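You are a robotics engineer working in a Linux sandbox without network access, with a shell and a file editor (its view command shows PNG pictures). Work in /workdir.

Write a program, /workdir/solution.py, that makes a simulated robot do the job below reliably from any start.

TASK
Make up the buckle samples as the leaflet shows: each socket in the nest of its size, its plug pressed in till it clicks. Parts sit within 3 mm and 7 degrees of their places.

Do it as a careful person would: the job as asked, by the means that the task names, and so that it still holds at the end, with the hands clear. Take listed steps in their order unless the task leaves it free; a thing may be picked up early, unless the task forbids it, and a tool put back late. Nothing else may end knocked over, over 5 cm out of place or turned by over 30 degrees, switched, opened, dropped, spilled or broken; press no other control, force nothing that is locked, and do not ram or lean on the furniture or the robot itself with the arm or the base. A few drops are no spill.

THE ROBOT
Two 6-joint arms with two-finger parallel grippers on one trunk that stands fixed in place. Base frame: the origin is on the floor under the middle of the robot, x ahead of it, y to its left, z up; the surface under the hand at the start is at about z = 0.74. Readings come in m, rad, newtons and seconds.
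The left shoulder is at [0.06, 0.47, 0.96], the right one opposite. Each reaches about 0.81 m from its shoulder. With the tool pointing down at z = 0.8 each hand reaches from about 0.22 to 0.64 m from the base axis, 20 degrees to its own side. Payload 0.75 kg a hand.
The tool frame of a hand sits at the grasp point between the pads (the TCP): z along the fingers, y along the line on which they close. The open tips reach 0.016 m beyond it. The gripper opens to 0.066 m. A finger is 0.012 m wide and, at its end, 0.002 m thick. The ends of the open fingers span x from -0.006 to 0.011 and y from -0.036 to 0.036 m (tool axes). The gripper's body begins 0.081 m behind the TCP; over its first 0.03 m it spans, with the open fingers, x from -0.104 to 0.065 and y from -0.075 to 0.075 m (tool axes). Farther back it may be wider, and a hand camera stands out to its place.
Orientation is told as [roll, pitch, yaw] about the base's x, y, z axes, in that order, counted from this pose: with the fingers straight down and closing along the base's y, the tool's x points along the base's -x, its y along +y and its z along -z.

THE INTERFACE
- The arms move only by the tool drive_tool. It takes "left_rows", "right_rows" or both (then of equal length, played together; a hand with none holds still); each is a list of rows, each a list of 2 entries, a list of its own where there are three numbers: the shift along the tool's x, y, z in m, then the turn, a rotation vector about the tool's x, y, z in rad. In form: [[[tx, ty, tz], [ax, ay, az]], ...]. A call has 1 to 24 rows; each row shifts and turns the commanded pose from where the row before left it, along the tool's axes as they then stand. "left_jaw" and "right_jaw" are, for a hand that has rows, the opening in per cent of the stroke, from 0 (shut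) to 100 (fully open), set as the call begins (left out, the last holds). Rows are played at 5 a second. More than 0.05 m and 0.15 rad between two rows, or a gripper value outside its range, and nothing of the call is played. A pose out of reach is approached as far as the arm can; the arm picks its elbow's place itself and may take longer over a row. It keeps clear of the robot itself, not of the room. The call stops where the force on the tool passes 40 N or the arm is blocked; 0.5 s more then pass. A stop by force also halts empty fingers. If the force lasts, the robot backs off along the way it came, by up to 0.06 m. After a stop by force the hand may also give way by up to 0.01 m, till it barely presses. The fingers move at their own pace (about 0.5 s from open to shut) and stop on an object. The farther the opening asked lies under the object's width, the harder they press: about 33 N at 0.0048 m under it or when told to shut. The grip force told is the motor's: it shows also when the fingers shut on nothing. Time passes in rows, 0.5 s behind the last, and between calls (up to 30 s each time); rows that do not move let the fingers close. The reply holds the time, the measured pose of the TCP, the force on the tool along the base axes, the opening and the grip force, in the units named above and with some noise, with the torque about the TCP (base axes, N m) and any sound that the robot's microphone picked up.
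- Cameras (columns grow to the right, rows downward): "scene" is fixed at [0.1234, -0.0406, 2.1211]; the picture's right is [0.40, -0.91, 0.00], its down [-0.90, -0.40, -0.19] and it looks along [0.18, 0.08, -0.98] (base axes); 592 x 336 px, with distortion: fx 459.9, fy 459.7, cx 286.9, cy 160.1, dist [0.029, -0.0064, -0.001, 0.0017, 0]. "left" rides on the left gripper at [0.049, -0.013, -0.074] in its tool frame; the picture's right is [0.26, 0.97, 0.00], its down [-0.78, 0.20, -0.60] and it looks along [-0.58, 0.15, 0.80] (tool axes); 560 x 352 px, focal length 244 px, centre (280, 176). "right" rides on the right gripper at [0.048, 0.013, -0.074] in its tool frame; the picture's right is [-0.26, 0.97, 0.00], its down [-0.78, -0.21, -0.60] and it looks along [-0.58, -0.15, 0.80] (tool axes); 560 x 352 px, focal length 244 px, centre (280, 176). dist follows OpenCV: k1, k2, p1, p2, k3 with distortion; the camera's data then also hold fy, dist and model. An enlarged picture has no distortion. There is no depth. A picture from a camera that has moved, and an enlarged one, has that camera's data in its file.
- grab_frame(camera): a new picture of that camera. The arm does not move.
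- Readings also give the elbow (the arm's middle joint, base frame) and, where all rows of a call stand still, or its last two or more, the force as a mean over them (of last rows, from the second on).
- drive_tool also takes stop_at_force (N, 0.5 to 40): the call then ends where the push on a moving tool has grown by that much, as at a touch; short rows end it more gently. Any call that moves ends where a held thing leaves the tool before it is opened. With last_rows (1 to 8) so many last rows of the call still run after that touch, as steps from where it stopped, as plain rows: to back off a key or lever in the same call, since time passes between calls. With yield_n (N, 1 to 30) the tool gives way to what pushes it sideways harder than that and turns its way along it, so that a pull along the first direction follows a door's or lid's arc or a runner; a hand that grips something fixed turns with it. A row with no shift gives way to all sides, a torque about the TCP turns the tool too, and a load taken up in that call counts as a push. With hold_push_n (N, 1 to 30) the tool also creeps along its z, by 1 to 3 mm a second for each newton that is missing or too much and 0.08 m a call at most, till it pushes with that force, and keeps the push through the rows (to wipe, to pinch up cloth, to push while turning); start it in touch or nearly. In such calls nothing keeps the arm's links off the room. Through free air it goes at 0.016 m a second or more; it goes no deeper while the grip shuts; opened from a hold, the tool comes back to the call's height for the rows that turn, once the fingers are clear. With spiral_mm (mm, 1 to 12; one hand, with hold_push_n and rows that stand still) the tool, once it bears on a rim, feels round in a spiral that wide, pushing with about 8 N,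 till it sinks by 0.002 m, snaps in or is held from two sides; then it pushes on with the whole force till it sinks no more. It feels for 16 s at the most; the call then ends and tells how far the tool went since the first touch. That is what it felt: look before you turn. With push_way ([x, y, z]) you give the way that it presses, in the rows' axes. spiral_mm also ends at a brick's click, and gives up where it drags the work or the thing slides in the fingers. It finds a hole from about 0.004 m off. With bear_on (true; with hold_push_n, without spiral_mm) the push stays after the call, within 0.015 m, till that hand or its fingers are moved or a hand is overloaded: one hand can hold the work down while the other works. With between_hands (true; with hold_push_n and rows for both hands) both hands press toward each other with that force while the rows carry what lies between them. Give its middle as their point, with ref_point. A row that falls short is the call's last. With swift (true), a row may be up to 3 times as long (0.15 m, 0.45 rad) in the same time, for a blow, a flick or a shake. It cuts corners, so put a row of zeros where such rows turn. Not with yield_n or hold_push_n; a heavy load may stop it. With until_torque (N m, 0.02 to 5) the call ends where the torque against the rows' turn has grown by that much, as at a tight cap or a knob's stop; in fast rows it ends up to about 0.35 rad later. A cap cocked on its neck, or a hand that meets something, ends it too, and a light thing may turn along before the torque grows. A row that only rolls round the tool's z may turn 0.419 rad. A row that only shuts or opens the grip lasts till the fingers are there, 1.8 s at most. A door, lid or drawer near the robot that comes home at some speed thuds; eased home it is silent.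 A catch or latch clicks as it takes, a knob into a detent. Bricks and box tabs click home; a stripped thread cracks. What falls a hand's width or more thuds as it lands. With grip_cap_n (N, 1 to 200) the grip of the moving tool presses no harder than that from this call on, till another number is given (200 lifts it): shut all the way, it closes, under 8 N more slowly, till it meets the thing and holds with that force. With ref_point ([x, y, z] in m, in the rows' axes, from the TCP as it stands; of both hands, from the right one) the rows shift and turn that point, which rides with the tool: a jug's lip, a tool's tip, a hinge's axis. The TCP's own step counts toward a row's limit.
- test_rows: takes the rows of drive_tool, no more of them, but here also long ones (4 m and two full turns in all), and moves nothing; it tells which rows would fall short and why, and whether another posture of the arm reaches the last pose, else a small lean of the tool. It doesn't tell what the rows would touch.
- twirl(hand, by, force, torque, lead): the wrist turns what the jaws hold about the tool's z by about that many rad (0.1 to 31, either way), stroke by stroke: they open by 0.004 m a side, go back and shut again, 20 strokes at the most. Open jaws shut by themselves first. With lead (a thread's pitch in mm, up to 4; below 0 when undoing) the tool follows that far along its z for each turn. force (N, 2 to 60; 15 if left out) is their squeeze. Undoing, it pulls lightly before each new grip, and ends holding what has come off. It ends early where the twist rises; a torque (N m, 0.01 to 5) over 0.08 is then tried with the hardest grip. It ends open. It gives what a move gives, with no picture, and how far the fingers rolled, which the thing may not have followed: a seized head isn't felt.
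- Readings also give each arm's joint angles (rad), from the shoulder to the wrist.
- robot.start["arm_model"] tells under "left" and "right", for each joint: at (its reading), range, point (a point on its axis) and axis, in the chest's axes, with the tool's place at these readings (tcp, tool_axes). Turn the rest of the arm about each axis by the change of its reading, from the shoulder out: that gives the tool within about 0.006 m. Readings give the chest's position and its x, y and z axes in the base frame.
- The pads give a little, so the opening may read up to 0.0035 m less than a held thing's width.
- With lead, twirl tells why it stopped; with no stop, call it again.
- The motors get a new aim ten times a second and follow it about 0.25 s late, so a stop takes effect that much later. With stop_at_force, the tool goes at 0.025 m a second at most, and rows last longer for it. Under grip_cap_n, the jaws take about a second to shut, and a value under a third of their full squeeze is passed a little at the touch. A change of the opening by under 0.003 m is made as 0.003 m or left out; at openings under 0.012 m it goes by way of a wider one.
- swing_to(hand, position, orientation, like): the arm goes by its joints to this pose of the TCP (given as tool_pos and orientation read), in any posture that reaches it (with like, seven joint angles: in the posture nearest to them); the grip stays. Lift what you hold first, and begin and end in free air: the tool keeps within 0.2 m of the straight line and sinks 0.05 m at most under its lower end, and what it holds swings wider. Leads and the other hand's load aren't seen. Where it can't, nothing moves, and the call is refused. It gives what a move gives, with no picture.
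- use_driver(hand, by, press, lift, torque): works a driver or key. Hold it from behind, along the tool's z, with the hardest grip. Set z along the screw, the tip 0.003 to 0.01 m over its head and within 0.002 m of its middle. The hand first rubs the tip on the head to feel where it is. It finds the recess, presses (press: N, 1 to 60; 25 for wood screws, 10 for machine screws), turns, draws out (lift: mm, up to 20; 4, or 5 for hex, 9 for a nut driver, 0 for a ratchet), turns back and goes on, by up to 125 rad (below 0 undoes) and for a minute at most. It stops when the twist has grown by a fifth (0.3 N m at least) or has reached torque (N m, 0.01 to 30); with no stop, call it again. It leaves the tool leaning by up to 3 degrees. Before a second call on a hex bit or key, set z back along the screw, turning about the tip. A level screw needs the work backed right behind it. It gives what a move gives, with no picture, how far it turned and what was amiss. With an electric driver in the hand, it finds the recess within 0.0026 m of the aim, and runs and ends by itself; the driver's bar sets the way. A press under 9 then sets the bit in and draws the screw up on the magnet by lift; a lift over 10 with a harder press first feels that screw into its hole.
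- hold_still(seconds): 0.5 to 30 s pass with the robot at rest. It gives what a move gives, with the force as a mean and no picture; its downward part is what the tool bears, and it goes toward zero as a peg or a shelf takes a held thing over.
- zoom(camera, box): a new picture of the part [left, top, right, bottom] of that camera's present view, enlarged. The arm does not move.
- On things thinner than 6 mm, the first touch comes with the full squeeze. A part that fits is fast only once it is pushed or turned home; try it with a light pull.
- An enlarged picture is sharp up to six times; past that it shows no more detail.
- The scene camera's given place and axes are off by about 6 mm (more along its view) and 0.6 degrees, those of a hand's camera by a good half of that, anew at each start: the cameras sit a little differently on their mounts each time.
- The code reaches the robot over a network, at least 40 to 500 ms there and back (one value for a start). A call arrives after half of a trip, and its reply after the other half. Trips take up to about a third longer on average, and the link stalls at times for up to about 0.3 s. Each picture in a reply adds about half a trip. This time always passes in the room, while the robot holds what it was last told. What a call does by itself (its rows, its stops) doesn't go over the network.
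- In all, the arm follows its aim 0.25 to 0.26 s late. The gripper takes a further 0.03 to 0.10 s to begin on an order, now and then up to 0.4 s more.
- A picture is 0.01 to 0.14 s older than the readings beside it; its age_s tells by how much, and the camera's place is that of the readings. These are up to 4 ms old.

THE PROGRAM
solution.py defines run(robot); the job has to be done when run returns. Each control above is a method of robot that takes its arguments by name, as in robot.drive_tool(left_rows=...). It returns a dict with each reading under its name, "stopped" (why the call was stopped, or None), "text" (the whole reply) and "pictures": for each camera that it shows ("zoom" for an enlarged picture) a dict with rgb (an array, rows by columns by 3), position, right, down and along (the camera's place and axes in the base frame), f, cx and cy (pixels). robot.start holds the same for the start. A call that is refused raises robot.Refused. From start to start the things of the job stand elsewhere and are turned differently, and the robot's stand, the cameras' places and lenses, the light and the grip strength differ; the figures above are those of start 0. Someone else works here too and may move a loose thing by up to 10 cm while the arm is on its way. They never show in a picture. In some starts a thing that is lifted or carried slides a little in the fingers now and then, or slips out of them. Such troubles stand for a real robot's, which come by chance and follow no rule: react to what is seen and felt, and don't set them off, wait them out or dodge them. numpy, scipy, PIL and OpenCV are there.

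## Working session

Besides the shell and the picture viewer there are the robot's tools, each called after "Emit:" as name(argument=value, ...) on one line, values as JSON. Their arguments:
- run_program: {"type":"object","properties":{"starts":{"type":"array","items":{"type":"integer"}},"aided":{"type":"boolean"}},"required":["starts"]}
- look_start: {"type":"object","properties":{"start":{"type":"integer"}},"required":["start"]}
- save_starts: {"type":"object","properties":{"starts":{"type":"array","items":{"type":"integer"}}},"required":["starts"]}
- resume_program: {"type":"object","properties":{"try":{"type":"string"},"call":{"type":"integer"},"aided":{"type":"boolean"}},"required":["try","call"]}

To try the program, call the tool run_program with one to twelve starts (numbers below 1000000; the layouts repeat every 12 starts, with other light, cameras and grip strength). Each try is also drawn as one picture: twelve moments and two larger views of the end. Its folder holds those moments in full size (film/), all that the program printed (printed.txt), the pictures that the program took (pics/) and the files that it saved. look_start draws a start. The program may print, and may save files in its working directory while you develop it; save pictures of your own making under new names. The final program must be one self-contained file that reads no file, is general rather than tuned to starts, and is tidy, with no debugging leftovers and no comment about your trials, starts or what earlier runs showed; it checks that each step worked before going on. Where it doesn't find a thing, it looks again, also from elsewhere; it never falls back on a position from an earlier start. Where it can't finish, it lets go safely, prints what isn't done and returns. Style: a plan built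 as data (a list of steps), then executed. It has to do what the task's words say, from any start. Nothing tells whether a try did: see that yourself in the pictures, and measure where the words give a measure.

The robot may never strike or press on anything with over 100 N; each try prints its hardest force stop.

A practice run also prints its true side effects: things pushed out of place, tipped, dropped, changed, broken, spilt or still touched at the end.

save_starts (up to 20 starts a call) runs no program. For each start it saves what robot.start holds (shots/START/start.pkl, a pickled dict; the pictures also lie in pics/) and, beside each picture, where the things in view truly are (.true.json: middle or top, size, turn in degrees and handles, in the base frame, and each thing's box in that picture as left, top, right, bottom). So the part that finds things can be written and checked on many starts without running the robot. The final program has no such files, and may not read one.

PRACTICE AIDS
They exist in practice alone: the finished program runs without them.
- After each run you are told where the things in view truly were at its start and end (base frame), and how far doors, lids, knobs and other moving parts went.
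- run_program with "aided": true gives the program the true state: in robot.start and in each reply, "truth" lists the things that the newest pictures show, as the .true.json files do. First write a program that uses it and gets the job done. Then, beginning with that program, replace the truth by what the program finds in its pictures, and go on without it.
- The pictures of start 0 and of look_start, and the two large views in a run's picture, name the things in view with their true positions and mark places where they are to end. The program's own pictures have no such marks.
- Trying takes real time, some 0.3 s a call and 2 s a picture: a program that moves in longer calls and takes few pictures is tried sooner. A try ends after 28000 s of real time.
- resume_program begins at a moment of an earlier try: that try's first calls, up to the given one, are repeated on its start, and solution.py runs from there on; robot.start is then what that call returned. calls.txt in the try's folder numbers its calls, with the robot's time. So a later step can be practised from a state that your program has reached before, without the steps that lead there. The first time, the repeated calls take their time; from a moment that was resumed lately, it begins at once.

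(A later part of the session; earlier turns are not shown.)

```bash
cd /workdir; cat src/d_arm.py src/e_world.py
```

```text
# ------------------------------------------------------------------ the arms

UPPER_ARM, FOREARM, WRIST, BEND = 0.30585, 0.3, 0.19976, 0.1959
JOINT_LOW = np.array([-3.0, -1.7, 0.63, -3.0, 0.12, -3.0])
JOINT_HIGH = np.array([3.0, 1.21, 3.0, 3.0, 2.15, 3.0])
SAG = np.array([0.0, 0.020, 0.011, 0.0, 0.0, 0.0])
SLACK = np.array([0.004, 0.012, 0.007, 0.002, 0.002, 0.002])
STIFFNESS = np.array([84.0, 262.0, 228.0, 58.0, 106.0, 40.0])
TRUST = np.array([0.7, 0.7, 0.7, 0.4, 0.4, 0.4])
TOOL_DOWN = np.diag([-1.0, 1.0, -1.0])
FULL_OPENING = 66 * MM
PAD = np.array([2.9, 0.0, 16.0]) * MM


class Setback(Exception):
    """A step did not work as planned."""


class Arm:
    """One arm: its kinematics, what it was last told and what it last reported."""

    def __init__(self, robot, hand):
        self.robot, self.hand = robot, hand
        self.side = 1.0 if hand == "right" else -1.0
        self.signs = np.array([self.side, 1, 1, self.side, 1, self.side])
        self.shoulder = np.add(robot.start["chest position"], robot.start["arm_model"][hand]["point"][1]).round(3)
        self.offsets = np.zeros(6)
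        self.held, self.clicked = None, False
        self.read(robot.start)
        self.command = self.joints.copy()
        self.mount = inv(self.forward(self.joints)) @ camera_pose(robot.start["pictures"][hand])
        self.focus = robot.start["pictures"][hand]["f"]

    @property
    def angles(self):
        """The best guess of the true joint angles."""
        return self.joints + self.offsets

    @property
    def tool(self):
        return self.forward(self.angles)

    def links(self, q):
        """Elbow, wrist and the frames behind each joint, for joint angles or a stack of them."""
        q = np.moveaxis(np.asarray(q, float), -1, 0)
        turret = rot(2, q[0])
        forearm = turret @ rot(1, q[1] + q[2])
        rolled = forearm @ rot(2, q[3])
        elbow = self.shoulder + UPPER_ARM * (turret @ rot(1, q[1] + BEND))[..., 2]
        return elbow, elbow + FOREARM * forearm[..., 2], (turret, forearm, rolled, rolled @ rot(1, q[4]) @ rot(2, q[5]))

    def forward(self, q):
        _, wrist, frames = self.links(q)
        T = np.zeros(wrist.shape[:-1] + (4, 4))
        T[..., :3, :3], T[..., :3, 3], T[..., 3, 3] = frames[3], wrist + WRIST * frames[3][..., 2], 1
        return T

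    def inverse(self, T):
        """Joint angles for a tool pose or a stack of them; not a number where it is out of reach."""
        wrist = T[..., :3, 3] - WRIST * T[..., :3, 2] - self.shoulder
        out = np.hypot(wrist[..., 0], wrist[..., 1])
        cosine = (np.sum(wrist ** 2, axis=-1) - UPPER_ARM ** 2 - FOREARM ** 2) / (2 * UPPER_ARM * FOREARM)
        fold = np.arccos(np.where(np.abs(cosine) <= 1, cosine, np.nan))
        pitch = np.arctan2(out, wrist[..., 2]) - np.arctan2(FOREARM * np.sin(fold), UPPER_ARM + FOREARM * np.cos(fold))
        turn = np.arctan2(wrist[..., 1], wrist[..., 0])
        M = np.swapaxes(rot(2, turn) @ rot(1, pitch + fold), -1, -2) @ T[..., :3, :3]
        return np.stack([turn, pitch - BEND, fold + BEND, np.arctan2(M[..., 1, 2], M[..., 0, 2]),
                         np.arccos(np.clip(M[..., 2, 2], -1, 1)), np.arctan2(M[..., 2, 1], -M[..., 2, 0])], axis=-1)

    def jacobian(self, q):
        """Steps of the tool, in its own axes, for steps of the joints."""
        elbow, wrist, (turret, forearm, rolled, tool) = self.links(q)
        axes = np.array([UP, turret[:, 1], turret[:, 1], forearm[:, 2], rolled[:, 1], tool[:, 2]])
        levers = wrist + WRIST * tool[:, 2] - np.array([self.shoulder, self.shoulder, elbow, wrist, wrist, wrist])
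        return np.c_[np.cross(axes, levers) @ tool, axes @ tool].T

    def read(self, reply):
        """Take in a reply; the joint angles are refined with the finer reading of the tool's pose."""
        self.reply = reply
        self.clicked |= any(sound in reply["text"].partition("heard")[2] for sound in ("snap", "click"))
        self.opening = reply[self.hand + "_grip_width"]
        q = np.delete(reply[self.hand + "_joint angles"], 2) * self.signs
        turn = Rotation.from_euler("xyz", reply[self.hand + "_orientation"]).as_matrix()
        miss = pose_step(inv(self.forward(q)) @ pose(turn @ TOOL_DOWN, reply[self.hand + "_tool_pos"]))
        J, weight = self.jacobian(q), np.array([25, 25, 25, 1, 1, 1])
        self.joints = q + np.linalg.solve(np.eye(6) + (J.T * weight) @ J, (J.T * weight) @ miss)

    def allows(self, angles):
        with np.errstate(invalid="ignore"):
            q = angles - self.offsets
            return np.all((q >= JOINT_LOW) & (q <= JOINT_HIGH), axis=-1)

    def play(self, commands, **options):
        """Send joint commands as rows."""
        if not np.all(np.isfinite(commands)):
            raise Setback(f"the {self.hand} arm cannot reach so far")
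        ends = np.vstack([self.command, commands])
        counts = [int(max(np.divide(gap(*self.forward(pair)), (0.045, 0.14)))) + 1 for pair in zip(ends, ends[1:])]
        commands = np.vstack([np.linspace(a, b, count + 1)[1:] for a, b, count in zip(ends, ends[1:], counts)])
        for first in range(0, len(commands), 24):
            poses = self.forward(np.vstack([self.command, commands[first:first + 24]]))
            steps = [pose_step(inv(A) @ B) for A, B in zip(poses, poses[1:])]
            rows = [[step[:3].tolist(), step[3:].tolist()] for step in steps]
            self.read(self.robot.drive_tool(**{self.hand + "_rows": rows}, **options))
            self.command = np.array(commands[first:first + 24][-1])
            if self.reply["stopped"]:
                self.command = self.joints.copy()
                raise Setback(f"the {self.hand} arm was stopped: {self.reply['stopped']}")

    def give(self, force):
        """How far the joints give way when the pads push with a force along the base axes."""
        local = np.asarray(force) @ self.tool[:3, :3]
        return np.concatenate([local, np.cross(PAD, local)], axis=-1) @ self.jacobian(self.angles) / STIFFNESS

    def follow(self, path, free=True, forces=None, **options):
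        """Move through joint angles, pushing with a force in each. Each joint is led by its friction;
        in free air the arm's rest shows where its command really lies."""
        path = np.vstack([self.angles, path]) - self.offsets
        commands, way = [], np.zeros(6)
        for before, after in zip(path, path[1:]):
            way = np.where(np.abs(after - before) > 1e-4, np.clip((after - before) / 0.001, -1, 1), way)
            lead = np.where(way != 0, way * SLACK, np.clip(self.command + SAG - path[0], -1.5 * SLACK, 1.5 * SLACK))
            commands.append(after - SAG + lead)
        if forces is not None:
            commands, free = commands + self.give(forces), False
        commands = list(np.minimum(commands, JOINT_HIGH + 0.025))
        self.play(commands + commands[-1:], **options)
        if free:
            middle = self.joints - SAG
            sure = (np.abs(self.joints - path[0]) > 0.003) & (np.abs(way) == 1)
            told = np.where(sure, middle + way * SLACK, np.clip(self.command, middle - 1.3 * SLACK, middle + 1.3 * SLACK))
            self.command = self.command + TRUST * (told - self.command)

    def line(self, goals, step):
        """Joint angles along straight lines through tool poses."""
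        poses = [self.tool]
        for goal in goals:
            distance, angle = gap(poses[-1], goal)
            count = int(max(distance / step, angle / 0.06)) + 1
            poses += [blend(poses[-1], goal, (k + 1) / count) for k in range(count)]
        path = self.inverse(np.array(poses[1:]))
        if not np.all(np.abs(np.diff(np.vstack([self.angles, path]), axis=0)) < 0.6):
            raise Setback(f"the {self.hand} arm cannot reach so far")
        return path

    def glide(self, *goals, step=8 * MM, **options):
        self.follow(self.line(goals, step), **options)

    def home_in(self, goal, point, limits, tries=5):
        """Correct the tool until a point of it lies within limits along the axes of a frame on it."""
        for _ in range(tries):
            miss = pose_step(inv(goal @ point) @ self.tool @ point)
            if np.all(np.abs(miss) <= limits):
                return True
            self.glide(goal)
        return False

    def jaws(self, opening):
        """The option that sets the jaws as a move begins."""
        return {self.hand + "_jaw": float(np.clip(100 * opening / FULL_OPENING, 0, 100))}

    def set_jaws(self, opening, rows=3):
        self.play([self.command] * rows, **self.jaws(opening))

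    def ease(self, force):
        """Take back a push, but for a small force."""
        rest = self.joints - SAG + self.give(force)
        self.play([self.command + share * (rest - self.command) for share in (0.25, 0.5, 0.75, 1)])

    def swing(self, q):
        """Go to joint angles by an absolute command."""
        T = self.forward(q)
        self.read(self.robot.swing_to(
            hand=self.hand, position=T[:3, 3].tolist(), like=np.insert(q * self.signs, 2, 0).tolist(),
            orientation=Rotation.from_matrix(T[:3, :3] @ TOOL_DOWN).as_euler("xyz").tolist()))
        self.command = np.array(q)

    def look(self, box):
        """An enlarged picture from the hand's camera, placed in the tool's axes."""
        reply = self.robot.zoom(camera=self.hand, box=[int(v) for v in box])
        return View(reply["pictures"]["zoom"], self.mount)


# ------------------------------------------------------------------ things, and what the hands' cameras tell about them

OFFSET_SPREAD = np.array([0.012, 0.012, 0.015, 0.04, 0.02, 0.05])
HAND_PICTURE = np.array([560, 352])


class Thing:
    """Something on the table, with its pose and the covariance of that pose in its own axes."""

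    def __init__(self, name, shape):
        self.name, self.shape = name, shape
        self.colour, self.kind = name.split()[0], name.split()[-1]
        self.pose, self.doubt = None, None

    @property
    def centre(self):
        return self.pose[:3, 3]

    def box(self, frame):
        """The thing's bounding box as a solid in the axes of a frame."""
        half = self.shape.size / 2
        return np.c_[np.vstack([np.eye(3), -np.eye(3)]), -np.r_[half, half]] @ inv(self.pose) @ frame


def doubt_about(T, frame, shift_mm, turn_deg):
    """Covariance of a pose in its own axes, when it may shift and turn so much about a frame."""
    back = adjoint(inv(T) @ frame)
    return back @ spread(shift_mm, turn_deg) @ back.T


def level_doubt(T, shift_mm, turn_deg, height_mm=0.3, tilt_deg=0.1):
    """Covariance of the pose of a thing that rests on something level."""
    return doubt_about(T, pose(p=T[:3, 3]), [shift_mm, shift_mm, height_mm], [tilt_deg, tilt_deg, turn_deg])


class Grip(namedtuple("Grip", "part pose grasp")):
    """A part in a hand: its pose in the tool's axes, and the grasp that was meant."""


class Surveyor:
    """Learns the errors of the arms' joint readings, and the fixture's pose, from what the hands see."""

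    def __init__(self, arms, fixture):
        self.arms, self.fixture = list(arms), fixture
        self.cov = np.diag(np.r_[OFFSET_SPREAD, OFFSET_SPREAD, np.zeros(6)] ** 2)
        self.cov[12:, 12:] = fixture.doubt
        self.last = {arm: arm.joints for arm in self.arms}

    def leverage(self, arm, angles, thing):
        """Where the thing should be in the tool's axes, how that depends on the unknowns, and its covariance."""
        first = 6 * self.arms.index(arm)
        seen = inv(arm.forward(angles)) @ thing.pose
        back = adjoint(inv(seen))
        H = np.zeros((6, 18))
        H[:, first:first + 6] = -back @ arm.jacobian(angles)
        own = thing.doubt
        if thing is self.fixture:
            H[:, 12:], own = np.eye(6), 0
        return seen, H, H @ self.cov @ H.T + back @ spread(0.7, 0.25) @ back.T + own

    def expect(self, arm, thing):
        """The same for the arm as it stands; its errors wander a little as it moves."""
        own = 6 * self.arms.index(arm) + np.arange(6)
        self.cov[own, own] += min(1.0, np.linalg.norm(arm.joints - self.last[arm])) * 0.002 ** 2
        self.last[arm] = arm.joints
        return self.leverage(arm, arm.angles, thing)

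    def pin_fixture(self):
        """From here on everything is reckoned from the fixture as it now stands."""
        self.cov = self.cov - self.cov[:, 12:] @ np.linalg.solve(self.cov[12:, 12:], self.cov[12:])

    def learn(self, expected, fit):
        seen, H, S = expected
        gain = self.cov @ H.T @ inv(S)
        step = gain @ pose_step(inv(seen) @ fit.pose)
        self.cov = self.cov - gain @ (S - fit.cov) @ gain.T
        for k, arm in enumerate(self.arms):
            arm.offsets = arm.offsets + step[6 * k:6 * k + 6]
        self.fixture.pose = self.fixture.pose @ step_pose(step[12:])


def picture_box(arm, points, border):
    """The part of the hand camera's picture that holds points given in the tool's axes."""
    local = apply(inv(arm.mount), points)
    depth = np.maximum(local[:, 2:], 0.03)
    pixels, extra = HAND_PICTURE / 2 + arm.focus * local[:, :2] / depth, arm.focus * border / depth
    low, high = (pixels - extra).min(axis=0), (pixels + extra).max(axis=0)
    half = HAND_PICTURE / 2 * np.clip(np.max((high - low) / HAND_PICTURE), 0.2, 1)
    middle = np.clip((low + high) / 2, half, HAND_PICTURE - half)
    return np.r_[middle - half, middle + half].round()


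def calibrate_mount(arm):
    """Find where the camera really sits by fitting the open fingers to its picture."""
    view = arm.look([140, 70, 420, 246])
    fit = search_pose(fingers_shape(arm.opening / MM), [view], np.eye(4), spread(3.5, 0.35))
    if fit.score > 0.7:
        arm.mount = inv(fit.pose) @ arm.mount
    return fit.score
```

```bash
cd /workdir; cat src/f_plan.py src/g_travel.py
```

```text
# ------------------------------------------------------------------ room for the hand

HAND_BOXES = (((-20, 29), (-75, 75), (-97, -70)), ((29, 66), (-25, 25), (-95, -68)),
              ((-117, 15), (-25, 25), (-135, -93)), ((-30, 30), (-30, 30), (-220, -135)))


def box_skin(box, spacing):
    grid = np.array(list(product(*(np.linspace(a, b, 2 + int((b - a) / spacing)) for a, b in box))))
    return grid[np.any((grid == np.min(box, axis=1)) | (grid == np.max(box, axis=1)), axis=1)]


HAND_BODY = np.vstack([box_skin(box, spacing) for box, spacing in zip(HAND_BOXES, (13, 13, 16, 40))])


@lru_cache(maxsize=None)
def hand_points(opening, coarse=False):
    """Points on the hand, in the tool's axes, and the room that each should have."""
    backs = (0, 66) if coarse else np.arange(0, 80, 6)
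    points = []
    for side, outer, back in product((-1, 1), (0, 1), backs):
        far, near = (finger_corner(side, near, outer, min(back, 60), opening / MM) for near in (0, 1))
        near[0] += np.clip(back - 48, 0, 14) * 0.65
        points += list(np.linspace(far, near, 2 if coarse else 2 + back // 16) - [0, 0, max(back - 60, 0)])
    body = np.vstack([box_corners(*box) for box in HAND_BOXES]) if coarse else HAND_BODY
    points = np.vstack([points, body]) * MM
    return points, 0.8 * MM + 0.05 * (PAD[2] - points[:, 2])


def box_distance(points, thing):
    outside = np.abs(apply(inv(thing.pose), points)) - thing.shape.size / 2
    return np.linalg.norm(outside.clip(0), axis=-1) + outside.max(axis=-1).clip(None, 0)


def room_left(poses, points, room, things):
    """The least distance, beyond the room wanted, from points riding on poses to the things."""
    cloud = np.einsum("nij,pj->npi", poses[:, :3, :3], points) + poses[:, None, :3, 3]
    low, high = cloud.min(axis=(0, 1)), cloud.max(axis=(0, 1))
    least = np.inf
    for thing in things:
        corners = apply(thing.pose, thing.shape.corners)
        if np.all(corners.max(axis=0) > low - 0.03) and np.all(corners.min(axis=0) < high + 0.03):
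            least = min(least, np.min(box_distance(cloud, thing) - room))
    return least


def lowest(poses, points):
    return np.min(poses[..., 2, :3] @ points.T, axis=-1) + poses[..., 2, 3]


# ------------------------------------------------------------------ choosing grasps

Grasp = namedtuple("Grasp", "pose width cost final")
Pick = namedtuple("Pick", "arm grasp opening cost")
HALF_TURN = pose(rot(2, np.pi))
RISE = 0.045
FACE_COST, DETOUR_COST = 0.3, 2.0


def grasps_of(part):
    """Ways to hold a part, as tool poses in its axes. Only the final ones serve to put it in its place."""
    size, plug = part.shape.size, part.kind == "plug"
    x, y, z = size / 2
    spots = [(0, (0, 0, z - (12 if plug else 5) * MM), 0.0, True), (1, (0, 0, z - 10 * MM), FACE_COST, True),
             (1, (x - 6 * MM, 0, z - 6 * MM), 1.5, False), (1, (6 * MM - x, 0, z - 6 * MM), 1.5, False),
             (2, (0, 0, 0), 3.0, False)]
    if plug:
        spots += [(2, (side * (x - 5 * MM) / 2, 0, 0), 3.3, False) for side in (-1, 1)]
    else:
        spots += [(0, (0, 0, 11 * MM - z), 1.0, False), (1, (0, 0, 13 * MM - z), 1.0, False)]
    grasps = []
    for (axis, spot, cost, final), angle, flip in product(spots, np.arange(0, 360, 5) * DEG, (-1, 1)):
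        closing, along = np.eye(3)[axis] * flip, rot(axis, angle) @ np.eye(3)[axis - 1]
        R = np.c_[np.cross(closing, along), closing, along]
        depth = 3 * MM
        if abs(along[1]) > 0.45:
            depth = min(depth, (y - 1.3 * MM - 4.9 * MM * abs(R[1, 0])) / abs(along[1]))
        if axis == 2 or along @ unit(np.array(spot)) < 0.88:
            grasps.append(Grasp(pose(R, spot + along * depth - R @ PAD), size[axis], cost, final and along[2] < 0.3))
    return grasps


def skewed(grasp, part, angle):
    """The grasp turned about the vertical, for parts that are hard to get at."""
    spot = apply(grasp.pose, PAD)
    turn = Rotation.from_rotvec(part.pose[2, :3] * angle).as_matrix()
    width = grasp.width / np.cos(angle) + 14 * MM * abs(np.tan(angle))
    return Grasp(pose(turn, spot - turn @ spot) @ grasp.pose, width, grasp.cost + 1.5 + 6 * abs(angle), False)


def strain(arm, tools, exact=False):
    """How awkward tool poses are for the arm: infinite if it cannot be there, above them and behind them."""
    points, room = hand_points(FULL_OPENING, coarse=True)
    cost = np.full(len(tools), np.inf)
    able = np.all(tools[:, 2, :3] @ points.T + tools[:, 2, 3:] - room > TABLE_Z, axis=1)
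    tools = tools[able]
    q = arm.inverse(np.array([tools, shifted(tools, RISE * UP), tools @ pose(p=(0, 0, -0.04))]))
    with np.errstate(invalid="ignore"):
        steady = np.all(np.abs(q - q[0]) < 1.2, axis=(0, 2))
        stretch = (300 * (0.85 - q[0, :, 2]).clip(0) ** 3 + 25 * (0.55 - q[:, :, 4].min(axis=0)).clip(0) ** 2
                   + 200 * (q[0, :, 1] - 1.11).clip(0) ** 2)
        load = (2 if exact else 1) * stretch + 0.1 * q[0, :, 3] ** 2 + 0.05 * q[0, :, 5] ** 2 + 1 + tools[:, 2, 2]
    cost[able] = np.where(arm.allows(q).all(axis=0) & steady, load, np.inf)
    return cost


def crowding(tool, opening, things):
    """Cost of the things around the hand at a pose, on its way in and on its way up."""
    poses = [tool @ pose(p=(0, 0, -back)) for back in (0, 0.02, 0.04)] + [shifted(tool, RISE * UP / 2)]
    left = room_left(np.array(poses), *hand_points(round(opening, 3)), things)
    return np.inf if left < 0 else 200 * max(0.0, 0.005 - left)


def entry(tool, width, things):
    """The best opening with which to reach in for a part, and its cost."""
    opening = min(FULL_OPENING, width + 12 * MM)
    cost = crowding(tool, opening, things) + 200 * (width + 12 * MM - opening)
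    if cost > 1 and opening > width + 8 * MM:
        cost, opening = min((cost, opening), (crowding(tool, width + 6 * MM, things) + 1.2, width + 6 * MM))
    return opening, cost if opening > width + 4 * MM else np.inf


def spare_places(part, things):
    """Poses on free bits of the table in which a part can wait for another grasp, with their costs."""
    spots = np.array(list(product(np.arange(0.26, 0.47, 0.04), np.arange(-0.28, 0.37, 0.04), [TABLE_Z + 0.005])))
    free = np.min([box_distance(spots, thing) for thing in things], axis=0)
    order = [k for k in np.argsort(np.hypot(spots[:, 0] - 0.34, spots[:, 1]) - 2 * free.clip(0, 0.09))
             if free[k] > np.linalg.norm(part.shape.size[::2]) / 2 + 0.012][:36]
    stances = [(rot(0, side * np.pi / 2), part.shape.size[1], 1.0) for side in (-1, 1)]
    if part.kind == "socket":
        stances.append((np.eye(3), part.shape.size[2], 0.0))
    places = [(pose(rot(2, yaw * DEG) @ R, (*spots[k, :2], TABLE_Z + height / 2)), cost + 20 * max(0, 0.09 - free[k]))
              for k in order for R, height, cost in stances for yaw in range(0, 360, 15)]
    return np.array([T for T, _ in places]), np.array([cost for _, cost in places])


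class Planner:
    """Chooses how to take a part to its goal among the other things, by way of a spare place if need be."""

    def __init__(self, arms, part, goal, things, failed=()):
        self.arms, self.part, self.goal, self.failed = arms, part, goal, failed
        self.things = [thing for thing in things if thing is not part and thing.pose is not None]
        self.grasps = grasps_of(part)
        self.finals = [(arm, grasp, self.ending(arm, grasp.pose, grasp.width)[0] + self.price(arm, grasp))
                       for arm in arms for grasp in self.grasps if grasp.final]
        self.finals = [final for final in self.finals if np.isfinite(final[2])]
        self.places = None

    def price(self, arm, grasp):
        """A grasp costs more for each like it that has failed."""
        axes = np.abs(grasp.pose[:3, 1:3])
        return grasp.cost + sum(np.exp(-np.sum((axes - np.abs(old.grasp.pose[:3, 1:3])) ** 2) / 0.1)
                                for old in self.failed if old.arm is arm)

    def ending(self, arm, hold, width):
        """Cost of bringing the part to its goal with the tool at a pose in the part's axes, and which way round."""
        goals = np.array([self.goal, self.goal @ HALF_TURN])
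        costs = strain(arm, goals @ hold, exact=True)
        for k in np.flatnonzero(np.isfinite(costs)):
            costs[k] += max(crowding(goals[k] @ hold, min(FULL_OPENING, width + more), self.things)
                            for more in (-MM, 6 * MM))
        return costs.min(), goals[np.argmin(costs)]

    def direct(self, T, limit=np.inf):
        """The best pick with which the part goes from a pose straight to its goal."""
        best = Pick(None, None, None, limit)
        for arm in self.arms:
            finals = [final for final in self.finals if final[0] is arm]
            holds = np.array([grasp.pose for _, grasp, _ in finals]).reshape(-1, 4, 4)
            costs = strain(arm, T @ holds) + [cost for *_, cost in finals]
            for k in np.argsort(costs)[:40]:
                if costs[k] < best.cost:
                    opening, cost = entry(T @ holds[k], finals[k][1].width, self.things)
                    if costs[k] + cost < best.cost:
                        best = Pick(arm, finals[k][1], opening, costs[k] + cost)
        return best

    def parking(self, arm, hold, width, tries=40):
        """Cost of the best spare place for the part when held so, the way on from there included, and that place."""
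        if self.places is None:
            self.places, extra = spare_places(self.part, self.things)
            onward = [strain(other, self.places @ grasp.pose) + cost for other, grasp, cost in self.finals]
            self.extra, self.onward = extra, np.min(onward + [np.full(len(extra), 12.0)], axis=0)
            self.checked = {}
        own = strain(arm, self.places @ hold) + self.extra
        best = np.inf, None
        for k in np.argsort(own + self.onward)[:tries]:
            if own[k] + self.onward[k] < best[0]:
                cost = own[k] + crowding(self.places[k] @ hold, min(FULL_OPENING, width + 10 * MM), self.things)
                if cost + self.onward[k] < best[0]:
                    if k not in self.checked:
                        self.checked[k] = self.direct(self.places[k], 12.0).cost
                    best = min(best, (cost + self.checked[k], self.places[k]), key=lambda item: item[0])
        return best

    def fetch(self, limit=np.inf):
        """The best pick with which the part goes to a spare place."""
        grasps = self.grasps + [skewed(grasp, self.part, angle * DEG)
                                for grasp in self.grasps for angle in (-30, -20, -10, 10, 20, 30)]
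        tools = self.part.pose @ np.array([grasp.pose for grasp in grasps])
        costs = np.array([strain(arm, tools) + [self.price(arm, grasp) for grasp in grasps] for arm in self.arms])
        least = min([cost for *_, cost in self.finals] + [12.0])
        best, tried = Pick(None, None, None, limit), 0
        for a, k in zip(*np.unravel_index(np.argsort(costs, axis=None), costs.shape)):
            if costs[a, k] + least >= best.cost or tried > (25 if best.arm else 150):
                break
            opening, cost = entry(tools[k], grasps[k].width, self.things)
            if costs[a, k] + cost + least < best.cost:
                if room_left(tools[k:k + 1], *hand_points(round(opening, 3)), [self.part]) > -1.5 * MM:
                    tried += 1
                    cost += costs[a, k] + self.parking(self.arms[a], grasps[k].pose, grasps[k].width, 20)[0]
                    if cost < best.cost:
                        best = Pick(self.arms[a], grasps[k], opening, cost)
        return best

    def pick(self):
        """The best pick of all; its arm is None if there is none."""
        direct = self.direct(self.part.pose)
        fetch = self.fetch(direct.cost - DETOUR_COST)
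        if not fetch.arm:
            return direct
        return fetch._replace(grasp=fetch.grasp._replace(final=False), cost=fetch.cost + DETOUR_COST)


# ------------------------------------------------------------------ getting about

SAFE_Z = 0.836
TRUNK_FRONT, TRUNK_TOP = 0.195, 0.865


def dip(poses, points):
    """How far points riding on poses lie under the height at which they pass over everything."""
    x, z = (poses[..., k, :3] @ points.T + poses[..., k, 3:] for k in (0, 2))
    return np.max(np.interp(x, (TRUNK_FRONT, TRUNK_FRONT + 0.03), (TRUNK_TOP + 0.01, SAFE_Z)) - z, axis=-1).clip(0)


def outline_of(arm, coarse):
    """Points on the hand and on what it holds, with the room that each should have."""
    points, room = hand_points(round(arm.opening, 3), coarse)
    if arm.held:
        skin = apply(arm.held.pose, box_skin(np.outer(arm.held.part.shape.size / MM, (-0.5, 0.5)), 15) * MM)
        points, room = np.vstack([points, skin]), np.r_[room, np.full(len(skin), MM)]
    return points, room


def raised(arm, T):
    """A pose above T, drawn in towards the shoulder as far as need be, with the hand over all loose things."""
    rise = dip(T, outline_of(arm, True)[0])
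    inward = unit((arm.shoulder - T[:3, 3]) * [1, 1, 0])
    for share in (0, 0.15, 0.3, 0.6, 1.0):
        above = shifted(T, rise * (UP + share * inward))
        if arm.inverse(above)[2] > min(0.72, arm.inverse(T)[2]) - 1e-6:
            break
    return above


def arch(arm, start, end):
    """Joint angles from one posture to another, lifted wherever the hand would dip."""
    points = outline_of(arm, True)[0]
    count = int(max(np.abs(end - start).max() / 0.11, gap(arm.forward(start), arm.forward(end))[0] / 0.03,
                    np.abs(end - start)[[0, 3, 5]].sum() / 0.13, np.abs(end - start)[[1, 2, 4]].sum() / 0.13)) + 2
    path = start + np.outer(np.arange(1, count + 1) / count, end - start)
    for _ in range(3):
        poses = arm.forward(path)
        reach = np.linalg.norm(poses[:, :2, 3] - arm.shoulder[:2], axis=1)
        path[:-1, 1] -= (dip(poses, points) / reach.clip(0.25))[:-1]
    return path


def home_angles(arm):
    return np.array([arm.side * 1.57, -0.5, 2.0, 0, 1.64, 0])


def travel(arm, end, things, **options):
    """Go over the top of everything to a posture that lies high enough itself."""
    if not np.all(np.isfinite(end)):
        raise Setback(f"the {arm.hand} arm cannot reach so far")
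    if dip(arm.tool, outline_of(arm, True)[0]) > 0.008:
        arm.glide(raised(arm, arm.tool), step=0.015)
    start = arm.angles
    middle = np.array([(start[0] + end[0]) / 2, 0.2, 1.7, (start[3] + end[3]) / 2, 1.2, (start[5] + end[5]) / 2])
    paths = [arch(arm, start, end), np.vstack([arch(arm, start, middle), arch(arm, middle, end)])]
    tall = [thing for thing in things if thing.pose is not None and thing.kind == "leaflet"]
    points, room = outline_of(arm, False)
    arm.follow(max(paths, key=lambda path: min(0.01, room_left(arm.forward(path), points, room, tall))), **options)


def sees(arm, tools, point):
    """Whether the hand's camera has a point well inside its picture."""
    local = (inv(tools @ arm.mount) @ np.append(point, 1))[..., :3]
    return np.all(np.abs(local[..., :2]) * arm.focus < (HAND_PICTURE / 2 - 45) * local[..., 2:], axis=-1)


def lookout(arm, tool, point, things):
    """A high pose from which the camera sees a point and the hand can come down to a tool pose."""
    points, room = outline_of(arm, False)
    upright = np.cross(tool[:3, 2], -UP)
    found = []
    for share, back in product((0, 0.2, 0.4, 0.6, 0.8), (0.0, 0.02, 0.04, 0.06, 0.09, 0.12)):
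        turn = Rotation.from_rotvec(share * upright).as_matrix()
        T = pose(turn, point - turn @ point) @ tool @ pose(p=(0, 0, -back))
        T = shifted(T, UP * dip(T, points))
        way = np.array([blend(T, tool, k / 5) for k in range(6)])
        q = arm.inverse(way)
        if np.all(arm.allows(q)) and np.abs(np.diff(q, axis=0)).max() < 0.5:
            distance, angle = gap(T, tool)
            found.append((distance + 0.1 * angle + (not sees(arm, T, point)) + 0.3 * max(0, 0.4 - q[:, 4].min())
                          + 0.3 * max(0, 0.75 - q[0, 2]), way))
    found.sort(key=lambda item: item[0])
    clear = (way[0] for _, way in found if room_left(way[:-1], points, room, things) > 0)
    return next(clear, raised(arm, tool))
```

```bash
cd /workdir; cat src/h_survey.py
```

```text
# ------------------------------------------------------------------ the view from above

AREA = np.array([[0.19, 0.80], [-0.58, 0.62]])
GRAIN, LEVEL = 1.0 * MM, 0.76
HUES = {"red": (-22, 30), "wood": (-68, -22), "green": (-150, -68), "blue": (70, 175)}
PLUG_STANDS_OUT = 28 * MM
LEAFLET_LEAN = 30 * DEG


def lens(f, centre):
    return np.array([[f, 0, centre[0]], [0, f, centre[1]], [0, 0, 1]])


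def tiled_pictures(robot, camera):
    """A camera's whole picture, then enlarged tiles of it that cover the work area."""
    size = np.array(robot.start["pictures"][camera]["rgb"].shape[1::-1])
    pictures = [robot.zoom(camera=camera, box=[0, 0, *size.tolist()])["pictures"]["zoom"]]
    whole = View(pictures[0], camera_pose(pictures[0]))
    pixels = whole.project(list(product(*(np.linspace(*span, 25) for span in AREA), [LEVEL])))[0]
    pixels = pixels[whole.contains(pixels)]
    tile = np.round(size * np.clip(GRAIN * whole.f / (whole.T[2, 3] - LEVEL), 0.2, 1))

    def starts(values, axis):
        low, high = values.min(), max(values.min(), values.max() - tile[axis])
        count = int(np.ceil((high - low) / (0.95 * tile[axis]) - 0.15)) + 1
        return np.unique(np.linspace(low, high, count).clip(0, size[axis] - tile[axis]).round())

    for top in starts(pixels[:, 1], 1):
        for left in starts(pixels[np.abs(pixels[:, 1] - top - tile[1] / 2) <= tile[1] / 2, 0], 0):
            box = [int(v) for v in (left, top, left + tile[0], top + tile[1])]
            pictures.append(robot.zoom(camera=camera, box=box)["pictures"]["zoom"])
    return pictures


def against_mat(image, shown):
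    """Logarithm of a picture's colours over the mat's, which is fitted as a smooth surface."""
    logs = np.log(image + 4)
    v, u = np.mgrid[-1:1:len(image[::12]) * 1j, -1:1:len(image[0, ::12]) * 1j]
    terms = np.dstack([u ** 0, u, v, u * u, u * v, v * v])
    mat = np.median(logs[shown][::29], axis=0)
    for limit in (0.25, 0.15, 0.12):
        off = logs[::12, ::12] - mat
        near = shown[::12, ::12] & (np.abs(off).max(axis=2) < limit) & (np.ptp(off, axis=2) < 0.1)
        mat = terms @ np.linalg.lstsq(terms[near], logs[::12, ::12][near], rcond=None)[0]
    return logs - cv2.resize(np.float32(mat), image.shape[1::-1])


class Overview(View):
    """Pictures from one place joined into one that looks straight down, with its colours sorted."""

    def __init__(self, pictures, correction):
        eye = (correction @ camera_pose(pictures[0]))[:3, 3]
        f, centre = (eye[2] - LEVEL) / GRAIN, (AREA[::-1, 1] - eye[1::-1]) / GRAIN
        down, size = np.array([[0, -1, 0], [-1, 0, 0], [0, 0, -1.0]]), np.diff(AREA)[::-1, 0] / GRAIN
        whole = joined = None
        for picture in pictures:
            H = (lens(picture["f"], (picture["cx"] - 0.5, picture["cy"] - 0.5))
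                 @ (correction @ camera_pose(picture))[:3, :3].T @ down @ inv(lens(f, centre)))
            layer = cv2.warpPerspective(cv2.cvtColor(picture["rgb"], cv2.COLOR_RGB2RGBA), H,
                                        size.round().astype(int), flags=cv2.INTER_LINEAR | cv2.WARP_INVERSE_MAP)
            inside, layer = layer[..., 3] == 255, layer[..., :3]
            if whole is None:
                whole, joined, shown = layer, layer.copy(), inside
            elif inside.any():
                gain = np.median((whole[inside][::13] + 1.0) / (layer[inside][::13] + 1.0), axis=0)
                joined[inside] = (layer[inside] * gain).clip(0, 255)
        joined[~shown] = np.median(joined[shown][::29], axis=0)
        super().__init__(dict(rgb=joined, f=f, cx=centre[0] + 0.5, cy=centre[1] + 0.5), pose(down, eye))
        red, green, blue = np.moveaxis(against_mat(self.smooth, shown), 2, 0)
        warm, cold, light = red - green, blue - green, (red + green + blue) / 3
        vivid, hue = np.hypot(warm, cold) > 0.25, np.arctan2(cold, warm) / DEG
        self.masks = {name: vivid & (hue > low) & (hue <= high) for name, (low, high) in HUES.items()}
        self.masks["black"] = ~vivid & (light < -0.55)
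        self.masks["white"] = shown & ~vivid & (light >= -0.55) & (2 * warm - cold + 0.5 * light.clip(0) > 0.19)
        self.dark = self.masks["black"] | (light < -0.7)

    def on_level(self, pixels, z):
        rays = self.ray(pixels)
        return self.T[:3, 3] + rays * (z - self.T[2, 3]) / rays[..., 2:]

    def blobs(self, mask, least, most, close=3):
        """Outlines of the patches of a mask whose area in square millimetres is within bounds, largest first."""
        mask = cv2.morphologyEx(mask.astype(np.uint8), cv2.MORPH_OPEN, np.ones((2, 2), np.uint8))
        mask = cv2.morphologyEx(mask, cv2.MORPH_CLOSE, np.ones((close, close), np.uint8))
        outlines = cv2.findContours(mask, cv2.RETR_EXTERNAL, cv2.CHAIN_APPROX_SIMPLE)[0]
        return sorted((o for o in outlines if least < cv2.contourArea(o) * (GRAIN / MM) ** 2 < most),
                      key=cv2.contourArea, reverse=True)

    def silhouette(self, shape, T, floor=TABLE_Z, border=5):
        """Mask of what stands out over a floor, and the pixel at its upper left."""
        hulls = [self.project(np.maximum(apply(T, hull), (-9, -9, floor)))[0] for hull in shape.hulls]
        corner = np.floor(np.vstack(hulls).min(axis=0)).astype(int) - border
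        mask = np.zeros(np.ceil(np.vstack(hulls).max(axis=0) - corner + border).astype(int)[::-1], np.uint8)
        for hull in hulls:
            cv2.fillConvexPoly(mask, cv2.convexHull(np.int32((hull - corner) * 8)), 1, shift=3)
        return mask, corner

    def paint(self, colour, unknown):
        """Votes of the pixels for a thing of this colour: for one that covers them, and for one next to them."""
        own = np.float32(self.masks[colour] & ~unknown)
        votes = np.where(unknown, 0, np.maximum(2 * own - 1, 1.4 * self.dark - 1))
        return np.dstack([votes, -0.6 * own]).astype(np.float32)

    def match(self, votes, shape, T, floor, slide):
        """How well a shape covers its colour when slid by up to so many pixels, and the slid pose."""
        mask, corner = self.silhouette(shape, T, floor)
        kernel = np.float32(np.dstack([mask, cv2.dilate(mask, np.ones((9, 9), np.uint8)) - mask]) / mask.sum())
        rows, columns = (np.arange(corner[k] - slide, corner[k] + mask.shape[1 - k] + slide)
                         .clip(0, self.size[k] - 1) for k in (1, 0))
        _, best, _, at = cv2.minMaxLoc(cv2.matchTemplate(votes[np.ix_(rows, columns)], kernel, cv2.TM_CCORR))
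        pixel = self.project(T[:3, 3])[0] + at - slide
        return best, pose(T[:3, :3], self.on_level(pixel, T[2, 3]))

    def covered_by(self, things, grow):
        mask = np.zeros(self.rgb.shape[:2], np.uint8)
        for thing in things:
            pixels = self.project(apply(thing.pose, thing.shape.corners))[0]
            cv2.fillConvexPoly(mask, cv2.convexHull(np.int32(pixels.round())), 1)
        return cv2.dilate(mask, np.ones((2 * grow + 1,) * 2, np.uint8)) > 0


def find_block(view, shape, colour, height_mm=0.3):
    """Fits of a block to the large patches of its colour, best first."""
    votes, fits = view.paint(colour, np.zeros(view.rgb.shape[:2], bool)), []
    area = shape.size[0] * shape.size[1] / MM ** 2
    for outline in view.blobs(view.masks[colour], 0.5 * area, 3 * area):
        middle = view.on_level(cv2.minAreaRect(outline)[0], TABLE_Z + shape.size[2] / 2)
        sides = np.diff(cv2.boxPoints(cv2.minAreaRect(outline)), axis=0)
        along = max(sides, key=np.linalg.norm)
        cover, T = max((view.match(votes, shape, pose(rot(2, np.arctan2(*along) + turn * DEG), middle), TABLE_Z, 50)
                        for turn in range(-16, 17, 4)), key=lambda item: item[0])
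        if cover > 0.3:
            fit = max((search_pose(shape, [view], U, level_doubt(U, 2, 2, height_mm), tries=4, keep=1)
                       for U in (T, T @ HALF_TURN)), key=lambda fit: fit.score)
            fits.append(fit._replace(score=fit.score + cover))
    return sorted(fits, key=lambda fit: -fit.score)


def find_leaflet(view, leaflet, fixture):
    """Stand the leaflet on the near edge of the largest white patch, and tell what it covers."""
    covered = np.zeros(view.rgb.shape[:2], np.uint8)
    for outline in view.blobs(view.masks["white"] & ~view.covered_by([fixture], 4), 6000, np.inf, 9)[:1]:
        cv2.fillConvexPoly(covered, cv2.convexHull(outline), 1)
        corners = view.on_level(cv2.convexHull(outline)[:, 0], TABLE_Z)
        a, b = max(zip(corners, np.roll(corners, 1, axis=0)),
                   key=lambda ends: abs(ends[0][1] - ends[1][1]) * (max(ends[0][0], ends[1][0]) < AREA[0, 1] - 0.02))
        along = (a - b) * np.sign(a[1] - b[1])
        foot = pose(rot(2, np.arctan2(-along[0], along[1])) @ rot(1, LEAFLET_LEAN), (a + b) / 2)
        leaflet.pose = foot @ pose(p=leaflet.shape.size * (0.5, 0, 0.5))
    return covered > 0


def stances(part, view, pixel, blocks):
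    """Ways in which a part may rest at a pixel: its poses, the height of its floor and how unusual each is."""
    flat, on_edge, upside_down = rot(0, np.pi / 2), rot(1, np.pi / 2), rot(0, np.pi)
    ways = [(flat, 360, 0.0), (on_edge, 360, 0.1), (upside_down, 180, 0.3), (np.eye(3), 180, 0.0)]
    for R, turns, unusual in ways:
        height = np.abs(R[2]) @ part.shape.size
        floor, base = TABLE_Z, None
        for block in blocks:
            top = TABLE_Z + block.shape.size[2]
            spot = view.on_level(pixel, top + min(height, PLUG_STANDS_OUT) / 2)
            if box_distance(np.r_[spot[:2], top - 0.008], block) < -0.004:
                floor, base = top, block.name
        z = floor + height / 2
        if part.kind == "plug" and R[2, 2] > 0.9:
            if base != "plug holder":
                continue
            z = floor + PLUG_STANDS_OUT - height / 2
        elif base:
            unusual += 0.1
        for yaw in range(0, turns, 12):
            yield pose(rot(2, yaw * DEG) @ R, view.on_level(pixel, z)), floor, unusual


def find_parts(view, parts, blocks, unknown):
    """Give each of the parts, which share a colour, the pose on a patch of its own that fits best."""
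    votes, found = view.paint(parts[0].colour, unknown), []
    for outline in view.blobs(view.masks[parts[0].colour] & ~unknown, 90, 7000, 5)[:6]:
        if not view.contains(outline[:, 0]).all():
            continue
        pixel = np.array(cv2.minAreaRect(outline)[0])
        slide = 10 + int(np.sqrt(cv2.contourArea(outline)) / 3)
        for part in parts:
            matches = [(*view.match(votes, part.shape, T, floor, slide), floor, unusual)
                       for T, floor, unusual in stances(part, view, pixel, blocks)]
            tried = []
            for cover, T, floor, unusual in sorted(matches, key=lambda item: item[3] - item[0]):
                if cover > 0.05 and len(tried) < 8 and all(gap(T, U)[1] > 20 * DEG for U in tried):
                    tried.append(T)
                    fit = fit_pose(part.shape, [view], T, T, level_doubt(T, 2, 6), floor_cover(floor), (2, 1.5, 1.2))
                    cover = view.match(votes, part.shape, fit.pose, floor, 1)[0]
                    found.append((cover + fit.score - unusual, part, fit.pose))
    taken = []
    for merit, part, T in sorted(found, key=lambda item: -item[0]):
        if merit > 0.85 and part.pose is None and all(gap(T, U)[0] > 0.02 for U in taken):
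            part.pose, part.doubt = T, level_doubt(T, 3, 5, 0.5, 0.2 if T[2, 3] < 0.77 else 1)
            taken.append(T)


def floor_cover(floor):
    """Everything under a level, as a solid that hides."""
    return [np.array([[0, 0, 1, 0.002 - floor]])]
```

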